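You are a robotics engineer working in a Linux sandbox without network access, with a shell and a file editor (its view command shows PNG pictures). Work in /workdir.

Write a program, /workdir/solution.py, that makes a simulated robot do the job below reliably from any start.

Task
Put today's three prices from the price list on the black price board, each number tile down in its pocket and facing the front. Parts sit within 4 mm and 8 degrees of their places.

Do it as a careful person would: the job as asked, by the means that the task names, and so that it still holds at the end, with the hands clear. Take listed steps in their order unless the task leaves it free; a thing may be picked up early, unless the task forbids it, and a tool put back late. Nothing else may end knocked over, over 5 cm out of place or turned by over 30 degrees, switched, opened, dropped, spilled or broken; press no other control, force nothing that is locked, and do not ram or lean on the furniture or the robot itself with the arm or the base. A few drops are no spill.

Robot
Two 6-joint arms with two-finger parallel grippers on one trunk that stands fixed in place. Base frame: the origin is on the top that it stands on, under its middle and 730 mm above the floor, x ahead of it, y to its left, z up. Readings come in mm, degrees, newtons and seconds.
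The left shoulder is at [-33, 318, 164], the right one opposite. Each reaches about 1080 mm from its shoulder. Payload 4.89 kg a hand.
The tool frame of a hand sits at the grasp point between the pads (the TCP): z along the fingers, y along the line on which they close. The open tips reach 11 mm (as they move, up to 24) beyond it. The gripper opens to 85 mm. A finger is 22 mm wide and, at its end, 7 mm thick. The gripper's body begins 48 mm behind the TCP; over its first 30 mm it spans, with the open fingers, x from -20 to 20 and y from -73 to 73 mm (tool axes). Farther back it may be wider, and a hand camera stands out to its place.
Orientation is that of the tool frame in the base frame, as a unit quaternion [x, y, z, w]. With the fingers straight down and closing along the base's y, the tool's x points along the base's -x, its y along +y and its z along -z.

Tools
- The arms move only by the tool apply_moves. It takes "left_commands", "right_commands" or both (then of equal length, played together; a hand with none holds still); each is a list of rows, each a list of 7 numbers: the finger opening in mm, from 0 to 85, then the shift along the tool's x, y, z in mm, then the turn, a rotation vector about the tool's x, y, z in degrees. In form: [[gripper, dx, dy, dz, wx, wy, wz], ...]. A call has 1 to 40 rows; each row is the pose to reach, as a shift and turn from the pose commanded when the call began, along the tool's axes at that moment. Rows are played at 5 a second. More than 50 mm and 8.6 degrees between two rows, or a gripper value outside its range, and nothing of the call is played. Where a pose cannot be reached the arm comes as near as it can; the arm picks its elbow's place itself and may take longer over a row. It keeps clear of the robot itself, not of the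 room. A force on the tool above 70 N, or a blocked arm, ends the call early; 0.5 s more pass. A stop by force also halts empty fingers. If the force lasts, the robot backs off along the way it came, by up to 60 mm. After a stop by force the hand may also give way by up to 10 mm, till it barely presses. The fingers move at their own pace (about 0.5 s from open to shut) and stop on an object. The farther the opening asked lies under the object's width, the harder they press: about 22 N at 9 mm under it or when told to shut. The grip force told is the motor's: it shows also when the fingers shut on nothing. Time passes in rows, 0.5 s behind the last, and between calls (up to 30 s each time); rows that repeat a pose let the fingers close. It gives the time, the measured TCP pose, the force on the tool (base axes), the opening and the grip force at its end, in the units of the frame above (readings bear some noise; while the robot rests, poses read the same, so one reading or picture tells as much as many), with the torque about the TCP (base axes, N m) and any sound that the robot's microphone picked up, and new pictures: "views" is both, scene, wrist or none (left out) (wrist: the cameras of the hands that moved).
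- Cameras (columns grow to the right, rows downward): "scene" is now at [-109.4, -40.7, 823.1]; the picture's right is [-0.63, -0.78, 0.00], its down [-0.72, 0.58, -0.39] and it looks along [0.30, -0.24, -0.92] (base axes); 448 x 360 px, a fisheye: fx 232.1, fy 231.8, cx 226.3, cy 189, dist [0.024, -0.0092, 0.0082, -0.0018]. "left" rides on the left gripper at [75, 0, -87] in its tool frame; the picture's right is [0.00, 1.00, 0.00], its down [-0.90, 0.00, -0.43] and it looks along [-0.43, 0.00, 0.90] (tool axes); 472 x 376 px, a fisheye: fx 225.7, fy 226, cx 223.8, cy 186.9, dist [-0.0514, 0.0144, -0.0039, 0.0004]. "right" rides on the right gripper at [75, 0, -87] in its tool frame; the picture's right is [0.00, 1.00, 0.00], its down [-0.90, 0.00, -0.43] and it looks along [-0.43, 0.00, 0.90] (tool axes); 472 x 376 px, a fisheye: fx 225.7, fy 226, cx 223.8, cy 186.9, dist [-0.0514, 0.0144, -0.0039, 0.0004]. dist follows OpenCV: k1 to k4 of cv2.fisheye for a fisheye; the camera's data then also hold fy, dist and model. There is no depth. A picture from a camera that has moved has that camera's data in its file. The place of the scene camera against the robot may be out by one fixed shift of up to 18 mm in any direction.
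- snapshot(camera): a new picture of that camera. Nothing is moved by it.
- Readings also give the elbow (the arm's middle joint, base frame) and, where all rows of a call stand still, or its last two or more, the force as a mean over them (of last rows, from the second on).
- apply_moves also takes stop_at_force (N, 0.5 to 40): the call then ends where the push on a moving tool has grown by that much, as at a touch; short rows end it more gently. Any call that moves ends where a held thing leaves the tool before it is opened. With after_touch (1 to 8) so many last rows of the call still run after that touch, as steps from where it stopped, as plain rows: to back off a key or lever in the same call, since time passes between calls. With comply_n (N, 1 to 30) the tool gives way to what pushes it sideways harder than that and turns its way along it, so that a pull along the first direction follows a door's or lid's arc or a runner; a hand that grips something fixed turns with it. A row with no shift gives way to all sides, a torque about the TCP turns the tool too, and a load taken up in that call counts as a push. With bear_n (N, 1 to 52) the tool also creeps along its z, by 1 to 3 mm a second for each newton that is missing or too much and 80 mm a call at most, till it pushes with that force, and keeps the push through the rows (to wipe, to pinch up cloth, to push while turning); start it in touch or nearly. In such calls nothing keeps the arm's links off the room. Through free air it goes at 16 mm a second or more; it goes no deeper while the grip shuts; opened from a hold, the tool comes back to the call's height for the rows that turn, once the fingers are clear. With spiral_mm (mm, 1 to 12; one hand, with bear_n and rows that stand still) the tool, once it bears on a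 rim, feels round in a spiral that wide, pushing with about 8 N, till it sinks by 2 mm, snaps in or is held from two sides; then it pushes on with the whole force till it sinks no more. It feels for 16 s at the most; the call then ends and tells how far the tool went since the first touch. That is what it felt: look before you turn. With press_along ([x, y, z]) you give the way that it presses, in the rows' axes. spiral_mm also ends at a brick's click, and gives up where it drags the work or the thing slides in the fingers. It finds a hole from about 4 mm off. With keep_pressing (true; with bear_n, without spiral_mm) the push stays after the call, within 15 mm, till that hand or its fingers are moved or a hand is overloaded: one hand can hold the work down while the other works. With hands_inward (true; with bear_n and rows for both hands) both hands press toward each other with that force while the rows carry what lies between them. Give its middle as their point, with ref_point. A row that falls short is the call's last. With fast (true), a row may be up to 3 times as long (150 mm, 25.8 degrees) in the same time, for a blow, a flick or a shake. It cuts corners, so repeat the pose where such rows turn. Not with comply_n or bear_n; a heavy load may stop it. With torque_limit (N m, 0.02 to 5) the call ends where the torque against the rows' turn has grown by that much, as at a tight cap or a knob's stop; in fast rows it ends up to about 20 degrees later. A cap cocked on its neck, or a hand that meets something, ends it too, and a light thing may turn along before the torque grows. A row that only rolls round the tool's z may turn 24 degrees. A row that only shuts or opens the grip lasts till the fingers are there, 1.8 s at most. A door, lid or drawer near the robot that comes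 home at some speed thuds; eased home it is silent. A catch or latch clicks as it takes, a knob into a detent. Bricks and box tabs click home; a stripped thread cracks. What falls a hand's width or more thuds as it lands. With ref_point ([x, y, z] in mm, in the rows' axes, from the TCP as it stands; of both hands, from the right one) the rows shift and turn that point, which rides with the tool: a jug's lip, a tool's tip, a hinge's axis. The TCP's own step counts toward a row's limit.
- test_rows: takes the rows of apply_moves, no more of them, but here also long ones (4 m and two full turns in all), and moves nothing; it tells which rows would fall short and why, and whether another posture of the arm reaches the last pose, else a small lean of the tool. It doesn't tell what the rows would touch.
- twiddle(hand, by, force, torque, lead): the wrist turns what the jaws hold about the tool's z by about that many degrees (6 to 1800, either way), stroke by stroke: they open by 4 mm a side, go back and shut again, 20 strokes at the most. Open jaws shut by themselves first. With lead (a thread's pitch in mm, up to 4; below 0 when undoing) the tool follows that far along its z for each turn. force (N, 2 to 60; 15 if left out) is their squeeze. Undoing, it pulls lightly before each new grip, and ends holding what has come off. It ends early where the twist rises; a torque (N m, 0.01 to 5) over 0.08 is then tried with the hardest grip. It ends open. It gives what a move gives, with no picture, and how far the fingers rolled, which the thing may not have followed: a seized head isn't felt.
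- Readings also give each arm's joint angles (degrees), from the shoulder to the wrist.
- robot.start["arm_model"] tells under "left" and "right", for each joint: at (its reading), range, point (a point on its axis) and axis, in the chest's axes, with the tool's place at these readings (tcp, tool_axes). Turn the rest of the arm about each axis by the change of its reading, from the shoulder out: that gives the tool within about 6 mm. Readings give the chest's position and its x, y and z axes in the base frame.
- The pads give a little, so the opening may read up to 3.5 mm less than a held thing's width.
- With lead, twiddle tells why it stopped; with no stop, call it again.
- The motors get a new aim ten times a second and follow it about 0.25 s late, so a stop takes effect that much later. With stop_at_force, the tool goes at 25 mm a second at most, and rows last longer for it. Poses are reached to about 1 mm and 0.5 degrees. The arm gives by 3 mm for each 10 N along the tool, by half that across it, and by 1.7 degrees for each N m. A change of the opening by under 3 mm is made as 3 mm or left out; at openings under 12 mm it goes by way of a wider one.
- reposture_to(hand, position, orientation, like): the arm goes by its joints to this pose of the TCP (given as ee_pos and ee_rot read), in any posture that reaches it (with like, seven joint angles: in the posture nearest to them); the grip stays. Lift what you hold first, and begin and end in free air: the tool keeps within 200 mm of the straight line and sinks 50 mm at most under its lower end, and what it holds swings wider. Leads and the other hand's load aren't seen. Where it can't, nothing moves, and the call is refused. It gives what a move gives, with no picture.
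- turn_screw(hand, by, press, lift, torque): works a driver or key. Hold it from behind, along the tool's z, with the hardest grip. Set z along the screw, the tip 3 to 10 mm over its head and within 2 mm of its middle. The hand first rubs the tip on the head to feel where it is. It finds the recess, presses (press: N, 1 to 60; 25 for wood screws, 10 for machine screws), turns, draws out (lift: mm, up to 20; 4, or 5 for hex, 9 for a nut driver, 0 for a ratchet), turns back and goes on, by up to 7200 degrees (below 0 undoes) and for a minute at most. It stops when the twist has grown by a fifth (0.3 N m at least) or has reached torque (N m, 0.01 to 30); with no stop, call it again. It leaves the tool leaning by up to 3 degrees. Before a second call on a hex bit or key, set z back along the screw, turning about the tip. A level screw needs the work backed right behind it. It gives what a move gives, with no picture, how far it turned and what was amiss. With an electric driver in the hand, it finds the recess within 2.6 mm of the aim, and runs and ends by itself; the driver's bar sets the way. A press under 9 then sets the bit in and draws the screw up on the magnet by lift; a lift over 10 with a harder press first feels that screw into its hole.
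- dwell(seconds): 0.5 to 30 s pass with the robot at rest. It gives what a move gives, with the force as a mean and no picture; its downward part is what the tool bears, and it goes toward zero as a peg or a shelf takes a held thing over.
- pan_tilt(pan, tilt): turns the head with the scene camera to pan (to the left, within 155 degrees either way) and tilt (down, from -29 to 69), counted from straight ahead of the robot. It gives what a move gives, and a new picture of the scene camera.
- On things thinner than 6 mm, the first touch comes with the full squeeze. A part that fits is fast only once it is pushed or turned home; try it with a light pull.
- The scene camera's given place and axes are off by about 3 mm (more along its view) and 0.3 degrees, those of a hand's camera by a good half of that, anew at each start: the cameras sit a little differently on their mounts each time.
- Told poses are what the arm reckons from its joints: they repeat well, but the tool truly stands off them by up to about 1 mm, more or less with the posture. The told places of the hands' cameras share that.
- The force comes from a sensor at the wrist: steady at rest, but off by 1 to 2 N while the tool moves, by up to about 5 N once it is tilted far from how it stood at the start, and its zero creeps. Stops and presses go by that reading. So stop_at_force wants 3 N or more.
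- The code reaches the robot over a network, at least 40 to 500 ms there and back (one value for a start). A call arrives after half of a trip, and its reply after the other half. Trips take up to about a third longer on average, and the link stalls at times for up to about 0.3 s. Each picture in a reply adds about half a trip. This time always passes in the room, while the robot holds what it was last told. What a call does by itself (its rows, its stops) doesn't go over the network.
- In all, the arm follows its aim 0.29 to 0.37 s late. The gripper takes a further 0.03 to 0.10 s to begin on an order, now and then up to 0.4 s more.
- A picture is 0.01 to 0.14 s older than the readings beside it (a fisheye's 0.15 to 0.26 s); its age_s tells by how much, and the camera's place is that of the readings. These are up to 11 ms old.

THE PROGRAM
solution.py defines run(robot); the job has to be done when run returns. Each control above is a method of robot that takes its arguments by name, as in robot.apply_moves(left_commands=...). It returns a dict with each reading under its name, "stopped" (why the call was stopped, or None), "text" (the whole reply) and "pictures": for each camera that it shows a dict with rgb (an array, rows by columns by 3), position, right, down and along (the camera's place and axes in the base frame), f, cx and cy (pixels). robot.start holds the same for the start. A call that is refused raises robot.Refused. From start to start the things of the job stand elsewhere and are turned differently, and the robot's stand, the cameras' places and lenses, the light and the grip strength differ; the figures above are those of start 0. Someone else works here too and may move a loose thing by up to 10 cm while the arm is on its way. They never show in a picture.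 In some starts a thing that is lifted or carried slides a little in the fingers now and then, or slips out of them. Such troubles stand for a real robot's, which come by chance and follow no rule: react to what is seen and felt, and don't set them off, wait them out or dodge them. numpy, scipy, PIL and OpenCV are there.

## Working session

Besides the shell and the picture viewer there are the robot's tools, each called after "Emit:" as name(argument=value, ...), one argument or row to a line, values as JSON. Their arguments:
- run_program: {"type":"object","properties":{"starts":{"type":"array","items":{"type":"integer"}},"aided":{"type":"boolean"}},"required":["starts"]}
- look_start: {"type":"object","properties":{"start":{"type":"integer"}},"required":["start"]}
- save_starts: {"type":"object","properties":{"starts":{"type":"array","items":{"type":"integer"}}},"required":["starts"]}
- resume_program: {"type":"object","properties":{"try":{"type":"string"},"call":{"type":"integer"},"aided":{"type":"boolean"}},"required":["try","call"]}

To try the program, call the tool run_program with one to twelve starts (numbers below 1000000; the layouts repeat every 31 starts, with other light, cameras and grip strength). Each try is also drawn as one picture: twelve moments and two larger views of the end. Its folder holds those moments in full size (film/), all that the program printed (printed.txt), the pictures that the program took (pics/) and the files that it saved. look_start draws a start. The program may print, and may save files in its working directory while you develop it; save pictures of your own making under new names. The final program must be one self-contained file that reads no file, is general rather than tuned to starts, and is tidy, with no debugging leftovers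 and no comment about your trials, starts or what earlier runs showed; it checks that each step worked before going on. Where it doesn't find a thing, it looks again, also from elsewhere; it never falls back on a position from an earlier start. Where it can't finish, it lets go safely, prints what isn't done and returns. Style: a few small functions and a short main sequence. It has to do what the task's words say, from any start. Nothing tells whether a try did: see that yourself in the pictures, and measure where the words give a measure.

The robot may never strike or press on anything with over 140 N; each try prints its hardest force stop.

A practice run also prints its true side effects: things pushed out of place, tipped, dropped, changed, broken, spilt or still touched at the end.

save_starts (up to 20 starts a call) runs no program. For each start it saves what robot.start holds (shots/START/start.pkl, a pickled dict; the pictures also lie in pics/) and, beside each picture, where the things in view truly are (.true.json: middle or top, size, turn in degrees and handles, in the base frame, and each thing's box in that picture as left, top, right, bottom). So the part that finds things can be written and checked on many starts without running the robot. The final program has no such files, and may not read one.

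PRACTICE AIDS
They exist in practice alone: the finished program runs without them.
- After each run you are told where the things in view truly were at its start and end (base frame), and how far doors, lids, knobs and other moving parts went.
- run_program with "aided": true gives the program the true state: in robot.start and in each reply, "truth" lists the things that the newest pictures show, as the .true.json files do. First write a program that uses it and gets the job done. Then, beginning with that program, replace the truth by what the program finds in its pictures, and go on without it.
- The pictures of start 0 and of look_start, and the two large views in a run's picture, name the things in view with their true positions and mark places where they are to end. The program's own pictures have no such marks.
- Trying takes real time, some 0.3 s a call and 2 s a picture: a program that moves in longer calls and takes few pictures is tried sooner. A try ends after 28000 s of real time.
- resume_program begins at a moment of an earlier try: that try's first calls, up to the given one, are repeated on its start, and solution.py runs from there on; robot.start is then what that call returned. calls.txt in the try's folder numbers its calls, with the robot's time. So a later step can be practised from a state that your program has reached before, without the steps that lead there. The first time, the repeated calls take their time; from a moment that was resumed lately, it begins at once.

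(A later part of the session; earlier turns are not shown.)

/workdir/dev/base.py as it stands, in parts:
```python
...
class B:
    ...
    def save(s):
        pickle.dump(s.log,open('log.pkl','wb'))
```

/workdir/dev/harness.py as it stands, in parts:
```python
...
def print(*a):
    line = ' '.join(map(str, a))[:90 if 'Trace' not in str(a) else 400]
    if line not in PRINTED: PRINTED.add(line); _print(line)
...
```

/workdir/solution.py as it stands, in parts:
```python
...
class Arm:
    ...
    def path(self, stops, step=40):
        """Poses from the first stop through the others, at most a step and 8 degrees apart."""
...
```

Emit:
run_program(
  starts=[1024,1025,1026,1027,1028,1029,1030,1043,1047,1052,1058,1065],
)

```text
start 1024: the program ran to its end; ended at 1173 s after 798 calls; force stops 0; side effects: none; picture: runs/041_start1024/film.png
truly, at the start (base frame, mm): number two tile middle [382.0, 136.0, 32.0], turned -100.0 degrees; number four tile middle [327.0, 146.0, 32.0], turned -100.0 degrees; number five tile middle [381.0, -326.0, 32.0], turned -90.0 degrees; number zero tile middle [443.0, 171.0, 32.0], turned -100.0 degrees; number one tile middle [389.0, 181.0, 32.0], turned -100.0 degrees; number nine tile middle [271.0, -325.0, 32.0], turned -90.0 degrees; number zero tile middle [436.0, 127.0, 32.0], turned -100.0 degrees; number zero tile middle [428.0, 83.0, 32.0], turned -100.0 degrees; number eight tile middle [325.0, -415.0, 32.0], turned -90.0 degrees; number seven tile middle [326.0, -370.0, 32.0], turned -90.0 degrees; number five tile middle [381.0, -371.0, 32.0], turned -90.0 degrees; number six tile middle [380.0, -416.0, 32.0], turned -90.0 degrees; number three tile middle [374.0, 92.0, 32.0],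 turned -100.0 degrees; tile holder middle [382.0, 136.0, 9.0], turned -100.0 degrees; price list middle [586.0, -209.0, 133.0], turned -98.0 degrees; number six tile middle [326.0, -325.0, 32.0], turned -90.0 degrees
truly, at the end (base frame, mm): number two tile middle [337.0, -128.0, 105.0], turned -90.0 degrees; number four tile middle [337.0, -168.0, 105.0], turned -90.0 degrees; number five tile middle [337.0, -208.0, 105.0], turned -89.0 degrees; number zero tile middle [337.0, -248.0, 105.0], turned -90.0 degrees; number one tile middle [287.0, -128.0, 69.0], turned -90.0 degrees; number nine tile middle [287.0, -168.0, 69.0], turned -90.0 degrees; number zero tile middle [287.0, -208.0, 69.0], turned -90.0 degrees; number zero tile middle [287.0, -248.0, 69.0], turned -90.0 degrees; number eight tile middle [237.0, -168.0, 33.0], turned -90.0 degrees; number seven tile middle [237.0, -208.0, 33.0], turned -90.0 degrees; number five tile middle [237.0, -248.0, 33.0], turned -90.0 degrees

start 1025: the program ran to its end; ended at 585 s after 390 calls; force stops 0; side effects: none; picture: runs/041_start1025/film.png
truly, at the start (base frame, mm): number two tile middle [269.0, 45.0, 32.0], turned -128.0 degrees; number four tile middle [225.0, 78.0, 32.0], turned -128.0 degrees; number five tile middle [382.0, -509.0, 32.0], turned -120.0 degrees; number zero tile middle [340.0, 47.0, 32.0], turned -128.0 degrees; number one tile middle [296.0, 80.0, 32.0], turned -128.0 degrees; number nine tile middle [287.0, -455.0, 32.0], turned -120.0 degrees; number zero tile middle [312.0, 11.0, 32.0], turned -128.0 degrees; number zero tile middle [285.0, -25.0, 32.0], turned -128.0 degrees; number eight tile middle [290.0, -560.0, 32.0], turned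 -120.0 degrees; number seven tile middle [312.0, -521.0, 32.0], turned -120.0 degrees; number five tile middle [360.0, -548.0, 32.0], turned -120.0 degrees; number three tile middle [241.0, 9.0, 32.0], turned -128.0 degrees; tile holder middle [269.0, 45.0, 9.0], turned -128.0 degrees; number three tile middle [253.0, 114.0, 32.0], turned -128.0 degrees; price list middle [593.0, -277.0, 133.0], turned -94.0 degrees
truly, at the end (base frame, mm): number two tile middle [337.0, -228.0, 105.0], turned -90.0 degrees; number four tile middle [337.0, -268.0, 105.0], turned -90.0 degrees; number five tile middle [337.0, -308.0, 105.0], turned -90.0 degrees; number zero tile middle [337.0, -348.0, 105.0], turned -90.0 degrees; number one tile middle [287.0, -228.0, 69.0], turned -90.0 degrees; number nine tile middle [287.0, -268.0, 69.0], turned -90.0 degrees; number zero tile middle [287.0, -308.0, 69.0], turned -90.0 degrees; number zero tile middle [287.0, -348.0, 69.0], turned -90.0 degrees; number eight tile middle [237.0, -268.0, 33.0], turned -90.0 degrees; number seven tile middle [237.0, -308.0, 33.0], turned -90.0 degrees; number five tile middle [237.0, -348.0, 33.0], turned -90.0 degrees; mill rotor middle [420.0, 535.0, 66.0], turned -90.0 degrees

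start 1026: the program ran to its end; ended at 779 s after 488 calls; force stops 0; side effects: none; picture: runs/041_start1026/film.png
truly, at the start (base frame, mm): number two tile middle [310.0, 88.0, 32.0], turned -93.0 degrees; number four tile middle [256.0, 91.0, 32.0], turned -93.0 degrees; number five tile middle [332.0, -425.0, 32.0], turned -96.0 degrees; number zero tile middle [368.0, 130.0, 32.0], turned -93.0 degrees; number one tile middle [313.0, 133.0, 32.0], turned -93.0 degrees; number nine tile middle [223.0, -414.0, 32.0], turned -96.0 degrees; number zero tile middle [365.0, 85.0, 32.0], turned -93.0 degrees; number zero tile middle [363.0, 40.0, 32.0], turned -93.0 degrees; number eight tile middle [268.0, -509.0, 32.0], turned -96.0 degrees; number seven tile middle [273.0, -464.0, 32.0], turned -96.0 degrees; number five tile middle [327.0, -470.0, 32.0], turned -96.0 degrees; price list middle [532.0, -301.0, 133.0], turned -77.0 degrees; number three tile middle [308.0, 43.0, 32.0], turned -93.0 degrees; tile holder middle [310.0, 88.0, 9.0], turned -93.0 degrees
truly, at the end (base frame, mm): number two tile middle [337.0, -228.0, 105.0], turned -90.0 degrees; number four tile middle [337.0, -269.0, 105.0], turned -90.0 degrees; number five tile middle [337.0, -308.0, 105.0], turned -90.0 degrees; number zero tile middle [337.0, -349.0, 105.0], turned -90.0 degrees; number one tile middle [287.0, -228.0, 69.0], turned -90.0 degrees; number nine tile middle [287.0, -268.0, 69.0], turned -90.0 degrees; number zero tile middle [287.0, -308.0, 69.0], turned -90.0 degrees; number zero tile middle [287.0, -348.0, 69.0], turned -90.0 degrees; number eight tile middle [237.0, -268.0, 33.0], turned -90.0 degrees; number seven tile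 middle [237.0, -308.0, 33.0], turned -90.0 degrees; number five tile middle [237.0, -348.0, 33.0], turned -90.0 degrees; mill rotor middle [420.0, 535.0, 66.0], turned -90.0 degrees

start 1027: the program ran to its end; ended at 736 s after 494 calls; force stops 0; side effects: none; picture: runs/041_start1027/film.png
truly, at the start (base frame, mm): number two tile middle [270.0, 135.0, 32.0], turned -72.0 degrees; number four tile middle [218.0, 118.0, 32.0], turned -72.0 degrees; number five tile middle [303.0, -314.0, 32.0], turned -83.0 degrees; number zero tile middle [308.0, 195.0, 32.0], turned -72.0 degrees; number one tile middle [256.0, 178.0, 32.0], turned -72.0 degrees; number nine tile middle [194.0, -327.0, 32.0], turned -83.0 degrees; number zero tile middle [322.0, 152.0, 32.0], turned -72.0 degrees; number zero tile middle [336.0, 110.0, 32.0], turned -72.0 degrees; number eight tile middle [259.0, -410.0, 32.0], turned -83.0 degrees; number seven tile middle [254.0, -365.0, 32.0], turned -83.0 degrees; number five tile middle [308.0, -359.0, 32.0], turned -83.0 degrees; price list middle [464.0, -193.0, 133.0], turned -88.0 degrees; number three tile middle [284.0, 93.0, 32.0], turned -72.0 degrees
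truly, at the end (base frame, mm): number two tile middle [237.0, -129.0, 105.0], turned -90.0 degrees; number four tile middle [237.0, -169.0, 105.0], turned -90.0 degrees; number five tile middle [237.0, -208.0, 105.0], turned -90.0 degrees; number zero tile middle [237.0, -248.0, 105.0], turned -90.0 degrees; number one tile middle [187.0, -129.0, 69.0], turned -90.0 degrees; number nine tile middle [187.0, -169.0, 69.0], turned -90.0 degrees; number zero tile middle [187.0, -208.0, 69.0], turned -90.0 degrees; number zero tile middle [187.0, -248.0, 69.0], turned -90.0 degrees; number eight tile middle [137.0, -169.0, 33.0], turned -90.0 degrees; number seven tile middle [137.0, -208.0, 33.0], turned -90.0 degrees; number five tile middle [137.0, -248.0, 33.0], turned -90.0 degrees

start 1028: the program ran to its end; ended at 821 s after 437 calls; force stops 0; side effects: none; picture: runs/041_start1028/film.png
truly, at the start (base frame, mm): number two tile middle [339.0, 76.0, 32.0], turned -82.0 degrees; number four tile middle [285.0, 68.0, 32.0], turned -82.0 degrees; number five tile middle [370.0, -437.0, 32.0], turned -81.0 degrees; number zero tile middle [387.0, 129.0, 32.0], turned -82.0 degrees; number one tile middle [333.0, 121.0, 32.0], turned -82.0 degrees; number nine tile middle [261.0, -454.0, 32.0], turned -81.0 degrees; number zero tile middle [394.0, 84.0, 32.0], turned -82.0 degrees; number zero tile middle [400.0, 40.0, 32.0], turned -82.0 degrees; number eight tile middle [329.0, -534.0, 32.0], turned -81.0 degrees; number seven tile middle [322.0, -490.0, 32.0], turned -81.0 degrees; number five tile middle [377.0, -481.0, 32.0], turned -81.0 degrees; price list middle [553.0, -139.0, 133.0], turned -95.0 degrees; number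 three tile middle [346.0, 32.0, 32.0], turned -82.0 degrees; tile holder middle [339.0, 76.0, 9.0], turned -82.0 degrees; number three tile middle [278.0, 112.0, 32.0], turned -82.0 degrees
truly, at the end (base frame, mm): number two tile middle [337.0, -228.0, 105.0], turned -90.0 degrees; number four tile middle [337.0, -268.0, 105.0], turned -90.0 degrees; number five tile middle [337.0, -308.0, 105.0], turned -90.0 degrees; number zero tile middle [337.0, -348.0, 105.0], turned -90.0 degrees; number one tile middle [287.0, -228.0, 69.0], turned -90.0 degrees; number nine tile middle [287.0, -268.0, 69.0], turned -90.0 degrees; number zero tile middle [287.0, -308.0, 69.0], turned -90.0 degrees; number zero tile middle [287.0, -348.0, 69.0], turned -90.0 degrees; number eight tile middle [237.0, -268.0, 33.0], turned -90.0 degrees; number seven tile middle [237.0, -308.0, 33.0], turned -91.0 degrees; number five tile middle [237.0, -348.0, 33.0], turned -90.0 degrees; mill rotor middle [420.0, 535.0, 66.0], turned -90.0 degrees

start 1029: the program ran to its end; ended at 655 s after 514 calls; force stops 0; side effects: none; picture: runs/041_start1029/film.png
truly, at the start (base frame, mm): number two tile middle [286.0, 67.0, 32.0], turned -53.0 degrees; number four tile middle [242.0, 34.0, 32.0], turned -53.0 degrees; number five tile middle [327.0, -410.0, 32.0], turned -88.0 degrees; number zero tile middle [302.0, 136.0, 32.0], turned -53.0 degrees; number one tile middle [258.0, 103.0, 32.0], turned -53.0 degrees; number nine tile middle [217.0, -414.0, 32.0], turned -88.0 degrees; number zero tile middle [329.0, 100.0, 32.0], turned -53.0 degrees; number zero tile middle [357.0, 64.0, 32.0], turned -53.0 degrees; number eight tile middle [275.0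, -502.0, 32.0], turned -88.0 degrees; number seven tile middle [273.0, -457.0, 32.0], turned -88.0 degrees; number five tile middle [328.0, -455.0, 32.0], turned -88.0 degrees; price list middle [564.0, -182.0, 133.0], turned -84.0 degrees; number three tile middle [313.0, 31.0, 32.0], turned -53.0 degrees; tile holder middle [286.0, 67.0, 9.0], turned -53.0 degrees; number three tile middle [215.0, 70.0, 32.0], turned -53.0 degrees
truly, at the end (base frame, mm): number two tile middle [337.0, -228.0, 105.0], turned -90.0 degrees; number four tile middle [337.0, -268.0, 105.0], turned -90.0 degrees; number five tile middle [337.0, -308.0, 105.0], turned -90.0 degrees; number zero tile middle [337.0, -348.0, 105.0], turned -90.0 degrees; number one tile middle [287.0, -228.0, 69.0], turned -90.0 degrees; number nine tile middle [287.0, -268.0, 69.0], turned -90.0 degrees; number zero tile middle [287.0, -308.0, 69.0], turned -89.0 degrees; number zero tile middle [287.0, -348.0, 69.0], turned -90.0 degrees; number eight tile middle [237.0, -268.0, 33.0], turned -90.0 degrees; number seven tile middle [237.0, -308.0, 33.0], turned -90.0 degrees; number five tile middle [237.0, -348.0, 33.0], turned -90.0 degrees; mill rotor middle [420.0, 535.0, 66.0], turned -90.0 degrees

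start 1030: the program ran to its end; ended at 740 s after 432 calls; force stops 0; side effects: none; picture: runs/041_start1030/film.png
truly, at the start (base frame, mm): number two tile middle [372.0, 122.0, 32.0], turned -91.0 degrees; number four tile middle [317.0, 123.0, 32.0], turned -91.0 degrees; number five tile middle [350.0, -366.0, 32.0], turned -73.0 degrees; number zero tile middle [428.0, 166.0, 32.0], turned -91.0 degrees; number one tile middle [373.0, 167.0, 32.0], turned -91.0 degrees; number nine tile middle [245.0, -398.0, 32.0], turned -73.0 degrees; number zero tile middle [427.0, 121.0, 32.0], turned -91.0 degrees; number zero tile middle [426.0, 76.0, 32.0], turned -91.0 degrees; number eight tile middle [324.0, -468.0, 32.0], turned -73.0 degrees; number seven tile middle [311.0, -425.0, 32.0], turned -73.0 degrees; number five tile middle [363.0, -410.0, 32.0], turned -73.0 degrees; number three tile middle [371.0, 77.0, 32.0], turned -91.0 degrees; price list middle [578.0, -209.0, 133.0], turned -82.0 degrees; tile holder middle [372.0, 122.0, 9.0], turned -91.0 degrees; number three tile middle [318.0, 168.0, 32.0], turned -91.0 degrees
truly, at the end (base frame, mm): number two tile middle [337.0, -128.0, 105.0], turned -90.0 degrees; number four tile middle [337.0, -168.0, 105.0], turned -90.0 degrees; number five tile middle [337.0, -208.0, 105.0], turned -90.0 degrees; number zero tile middle [337.0, -248.0, 105.0], turned -90.0 degrees; number one tile middle [287.0, -128.0, 69.0], turned -90.0 degrees; number nine tile middle [287.0, -168.0, 69.0], turned -90.0 degrees; number zero tile middle [287.0, -208.0, 69.0], turned -90.0 degrees; number zero tile middle [287.0, -248.0, 69.0], turned -90.0 degrees; number eight tile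 middle [237.0, -168.0, 33.0], turned -90.0 degrees; number seven tile middle [237.0, -208.0, 33.0], turned -90.0 degrees; number five tile middle [237.0, -248.0, 33.0], turned -90.0 degrees

start 1043: the program ran to its end; ended at 753 s after 578 calls; force stops 0; side effects: none; picture: runs/041_start1043/film.png
truly, at the start (base frame, mm): number two tile middle [351.0, 21.0, 32.0], turned -78.0 degrees; number four tile middle [298.0, 10.0, 32.0], turned -78.0 degrees; number five tile middle [304.0, -496.0, 32.0], turned -101.0 degrees; number zero tile middle [396.0, 77.0, 32.0], turned -78.0 degrees; number one tile middle [342.0, 65.0, 32.0], turned -78.0 degrees; number nine tile middle [196.0, -474.0, 32.0], turned -101.0 degrees; number zero tile middle [405.0, 33.0, 32.0], turned -78.0 degrees; number zero tile middle [415.0, -11.0, 32.0], turned -78.0 degrees; number eight tile middle [232.0, -573.0, 32.0], turned -101.0 degrees; number seven tile middle [241.0, -529.0, 32.0], turned -101.0 degrees; number five tile middle [295.0, -540.0, 32.0], turned -101.0 degrees; number three tile middle [361.0, -23.0, 32.0], turned -78.0 degrees; number three tile middle [288.0, 54.0, 32.0], turned -78.0 degrees; tile holder middle [351.0, 21.0, 9.0], turned -78.0 degrees
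truly, at the end (base frame, mm): number two tile middle [337.0, -228.0, 105.0], turned -90.0 degrees; number four tile middle [337.0, -268.0, 105.0], turned -90.0 degrees; number five tile middle [337.0, -309.0, 105.0], turned -90.0 degrees; number zero tile middle [337.0, -349.0, 105.0], turned -90.0 degrees; number one tile middle [287.0, -229.0, 69.0], turned -90.0 degrees; number nine tile middle [287.0, -268.0, 69.0], turned -90.0 degrees; number zero tile middle [287.0, -308.0, 69.0], turned -90.0 degrees; number zero tile middle [287.0, -349.0, 69.0], turned -90.0 degrees; number eight tile middle [237.0, -268.0, 33.0], turned -90.0 degrees; number seven tile middle [237.0, -308.0, 33.0], turned -90.0 degrees; number five tile middle [237.0, -348.0, 33.0], turned -90.0 degrees; mill rotor middle [420.0, 535.0, 66.0], turned -90.0 degrees

start 1047: the program ran to its end; ended at 1083 s after 918 calls; force stops 0; side effects: none; picture: runs/041_start1047/film.png
truly, at the start (base frame, mm): number two tile middle [254.0, 17.0, 32.0], turned -62.0 degrees; number four tile middle [205.0, -8.0, 32.0], turned -62.0 degrees; number five tile middle [358.0, -523.0, 32.0], turned -88.0 degrees; number zero tile middle [282.0, 82.0, 32.0], turned -62.0 degrees; number one tile middle [233.0, 57.0, 32.0], turned -62.0 degrees; number nine tile middle [248.0, -527.0, 32.0], turned -88.0 degrees; number zero tile middle [303.0, 42.0, 32.0], turned -62.0 degrees; number zero tile middle [324.0, 2.0, 32.0], turned -62.0 degrees; number eight tile middle [307.0, -615.0, 32.0], turned -88.0 degrees; number seven tile middle [305.0, -570.0, 32.0], turned -88.0 degrees; number five tile middle [360.0, -568.0, 32.0], turned -88.0 degrees; price list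 middle [524.0, -208.0, 133.0], turned -93.0 degrees; number three tile middle [275.0, -23.0, 32.0], turned -62.0 degrees; number six tile middle [303.0, -525.0, 32.0], turned -88.0 degrees; number six tile middle [362.0, -613.0, 32.0], turned -88.0 degrees; tile holder middle [254.0, 17.0, 9.0], turned -62.0 degrees
truly, at the end (base frame, mm): number two tile middle [287.0, -279.0, 105.0], turned -90.0 degrees; number four tile middle [286.0, -319.0, 105.0], turned -90.0 degrees; number five tile middle [287.0, -358.0, 105.0], turned -90.0 degrees; number zero tile middle [287.0, -398.0, 105.0], turned -89.0 degrees; number one tile middle [237.0, -278.0, 69.0], turned -90.0 degrees; number nine tile middle [237.0, -318.0, 69.0], turned -90.0 degrees; number zero tile middle [237.0, -358.0, 69.0], turned -90.0 degrees; number zero tile middle [237.0, -399.0, 69.0], turned -91.0 degrees; number eight tile middle [187.0, -319.0, 33.0], turned -90.0 degrees; number seven tile middle [187.0, -358.0, 33.0], turned -90.0 degrees; number five tile middle [187.0, -398.0, 33.0], turned -90.0 degrees; mill rotor middle [370.0, 485.0, 66.0], turned -90.0 degrees

start 1052: the program ran to its end; ended at 1043 s after 846 calls; force stops 0; side effects: none; picture: runs/041_start1052/film.png
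truly, at the start (base frame, mm): number two tile middle [190.0, 45.0, 32.0], turned -117.0 degrees; number five tile middle [280.0, -459.0, 32.0], turned -87.0 degrees; number zero tile middle [259.0, 61.0, 32.0], turned -117.0 degrees; number one tile middle [210.0, 86.0, 32.0], turned -117.0 degrees; number nine tile middle [170.0, -464.0, 32.0], turned -87.0 degrees; number zero tile middle [239.0, 21.0, 32.0], turned -117.0 degrees; number zero tile middle [219.0, -20.0, 32.0], turned -117.0 degrees; number eight tile middle [230.0, -552.0, 32.0], turned -87.0 degrees; number seven tile middle [227.0, -507.0, 32.0], turned -87.0 degrees; number five tile middle [282.0, -504.0, 32.0], turned -87.0 degrees; price list middle [510.0, -152.0, 133.0], turned -94.0 degrees
truly, at the end (base frame, mm): number two tile middle [337.0, -228.0, 105.0], turned -90.0 degrees; number four tile middle [337.0, -268.0, 105.0], turned -89.0 degrees; number five tile middle [337.0, -308.0, 105.0], turned -90.0 degrees; number zero tile middle [337.0, -348.0, 105.0], turned -90.0 degrees; number one tile middle [287.0, -228.0, 69.0], turned -90.0 degrees; number nine tile middle [287.0, -268.0, 69.0], turned -90.0 degrees; number zero tile middle [287.0, -308.0, 69.0], turned -90.0 degrees; number zero tile middle [287.0, -348.0, 69.0], turned -90.0 degrees; number eight tile middle [237.0, -268.0, 33.0], turned -90.0 degrees; number seven tile middle [237.0, -308.0, 33.0], turned -90.0 degrees; number five tile middle [237.0, -348.0, 33.0], turned -90.0 degrees; mill rotor middle [420.0, 535.0, 66.0], turned -90.0 degrees

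start 1058: the program ran to its end; ended at 833 s after 589 calls; force stops 0; side effects: none; picture: runs/041_start1058/film.png
truly, at the start (base frame, mm): number two tile middle [270.0, 136.0, 32.0], turned -72.0 degrees; number four tile middle [218.0, 118.0, 32.0], turned -72.0 degrees; number five tile middle [303.0, -314.0, 32.0], turned -83.0 degrees; number zero tile middle [308.0, 195.0, 32.0], turned -72.0 degrees; number one tile middle [256.0, 178.0, 32.0], turned -72.0 degrees; number nine tile middle [194.0, -327.0, 32.0], turned -83.0 degrees; number zero tile middle [322.0, 153.0, 32.0], turned -72.0 degrees; number zero tile middle [336.0, 110.0, 32.0], turned -72.0 degrees; number eight tile middle [259.0, -410.0, 32.0], turned -83.0 degrees; number seven tile middle [254.0, -365.0, 32.0], turned -83.0 degrees; number five tile middle [308.0, -358.0, 32.0], turned -83.0 degrees; price list middle [464.0, -193.0, 133.0], turned -88.0 degrees; number three tile middle [284.0, 93.0, 32.0], turned -72.0 degrees; tile holder middle [270.0, 136.0, 9.0], turned -72.0 degrees
truly, at the end (base frame, mm): number two tile middle [237.0, -128.0, 105.0], turned -90.0 degrees; number four tile middle [237.0, -168.0, 105.0], turned -90.0 degrees; number five tile middle [237.0, -208.0, 105.0], turned -90.0 degrees; number zero tile middle [237.0, -248.0, 105.0], turned -90.0 degrees; number one tile middle [187.0, -128.0, 69.0], turned -90.0 degrees; number nine tile middle [187.0, -168.0, 69.0], turned -90.0 degrees; number zero tile middle [187.0, -208.0, 69.0], turned -90.0 degrees; number zero tile middle [187.0, -248.0, 69.0], turned -90.0 degrees; number eight tile middle [137.0, -168.0, 33.0], turned -90.0 degrees; number seven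 tile middle [137.0, -208.0, 33.0], turned -90.0 degrees; number five tile middle [137.0, -248.0, 33.0], turned -90.0 degrees

start 1065: the program ran to its end; ended at 1524 s after 1453 calls; force stops 0; side effects: none; picture: runs/041_start1065/film.png
truly, at the start (base frame, mm): number two tile middle [85.0, 218.0, 32.0], turned -99.0 degrees; number five tile middle [266.0, -299.0, 32.0], turned -64.0 degrees; number zero tile middle [146.0, 254.0, 32.0], turned -99.0 degrees; number one tile middle [92.0, 263.0, 32.0], turned -99.0 degrees; number nine tile middle [167.0, -348.0, 32.0], turned -64.0 degrees; number zero tile middle [139.0, 210.0, 32.0], turned -99.0 degrees; number zero tile middle [132.0, 165.0, 32.0], turned -99.0 degrees; number eight tile middle [256.0, -404.0, 32.0], turned -64.0 degrees; number seven tile middle [236.0, -364.0, 32.0], turned -64.0 degrees; number five tile middle [286.0, -340.0, 32.0], turned -64.0 degrees; price list middle [383.0, 2.0, 133.0], turned -79.0 degrees; number six tile middle [306.0, -380.0, 32.0], turned -64.0 degrees; tile holder middle [236.0, -364.0, 9.0], turned -64.0 degrees; number six tile middle [217.0, -323.0, 32.0], turned -64.0 degrees
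truly, at the end (base frame, mm): number two tile middle [187.0, -78.0, 105.0], turned -90.0 degrees; number four tile middle [187.0, -118.0, 105.0], turned -90.0 degrees; number five tile middle [187.0, -158.0, 105.0], turned -90.0 degrees; number zero tile middle [187.0, -198.0, 105.0], turned -90.0 degrees; number one tile middle [137.0, -78.0, 69.0], turned -90.0 degrees; number nine tile middle [137.0, -118.0, 69.0], turned -90.0 degrees; number zero tile middle [137.0, -158.0, 69.0], turned -90.0 degrees; number zero tile middle [137.0, -198.0, 69.0], turned -90.0 degrees; number eight tile middle [87.0, -118.0, 33.0], turned -91.0 degrees; number seven tile middle [87.0, -158.0, 33.0], turned -90.0 degrees; number five tile middle [87.0, -198.0, 33.0], turned -89.0 degrees
Setback: there is no tile with a 7
Setback: there is no tile with a 7
```

```bash
cd /workdir; cmp solution.py dev/final_037.py && echo identical; for s in runs/041_*; do echo $s pan_tilt: $(grep pan_tilt $s/calls.txt | awk '{printf "%d ", $2}'); done; python - <<'EOF'
import glob, os
from PIL import Image, ImageDraw
items=[]
for run in sorted(glob.glob('runs/037_*')+glob.glob('runs/039_*')+glob.glob('runs/041_*')):
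    fs = sorted(glob.glob(run+'/pics/*_scene.png'), key=lambda f: int(os.path.basename(f).split('_')[0]))[1:]
    if len(fs)>1 and run[-4:] not in ('1014','1020','1003'):
        items.append((run[-4:],fs))
print([(n,len(f)) for n,f in items])
cols=max(len(f) for _,f in items)
w,h=400,277
W=Image.new('RGB',(cols*w,len(items)*h))
for r,(n,fs) in enumerate(items):
    for c,f in enumerate(fs):
        im=Image.open(f).crop((110,90,370,270)).resize((w,h),Image.LANCZOS)
        ImageDraw.Draw(im).text((4,4),n+' '+os.path.basename(f),fill='red')
        W.paste(im,(c*w,r*h))
W.save('view/reviews_final.png'); print(W.size)
EOF
```

```text
identical
runs/041_start1024 pan_tilt: 14 181
runs/041_start1025 pan_tilt: 18
runs/041_start1026 pan_tilt: 19
runs/041_start1027 pan_tilt: 18
runs/041_start1028 pan_tilt: 20
runs/041_start1029 pan_tilt: 18
runs/041_start1030 pan_tilt: 18
runs/041_start1043 pan_tilt: 18
runs/041_start1047 pan_tilt: 14
runs/041_start1052 pan_tilt: 19
runs/041_start1058 pan_tilt: 15 424 656
runs/041_start1065 pan_tilt: 13 1231
[('1018', 2), ('1001', 2), ('1010', 2), ('1024', 2), ('1058', 3), ('1065', 2)]
(1200, 1662)
```

View /workdir/view/reviews_final.png

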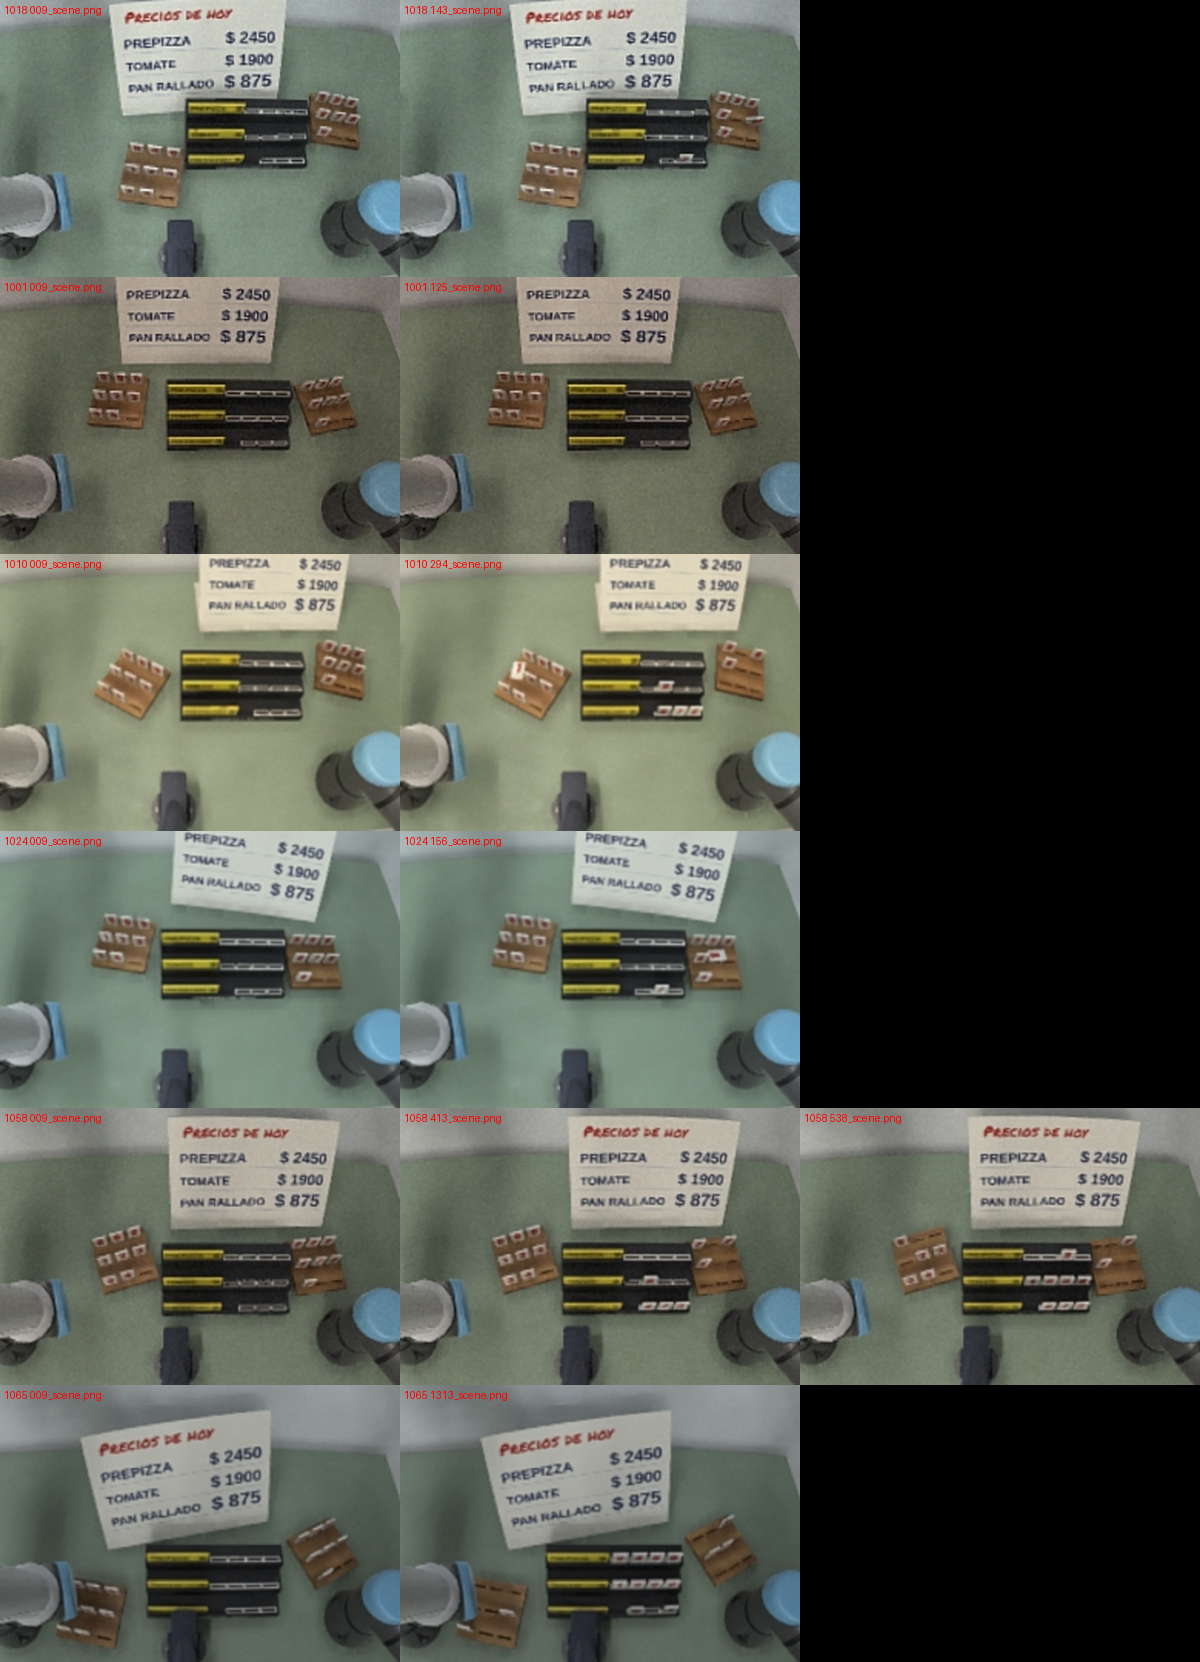

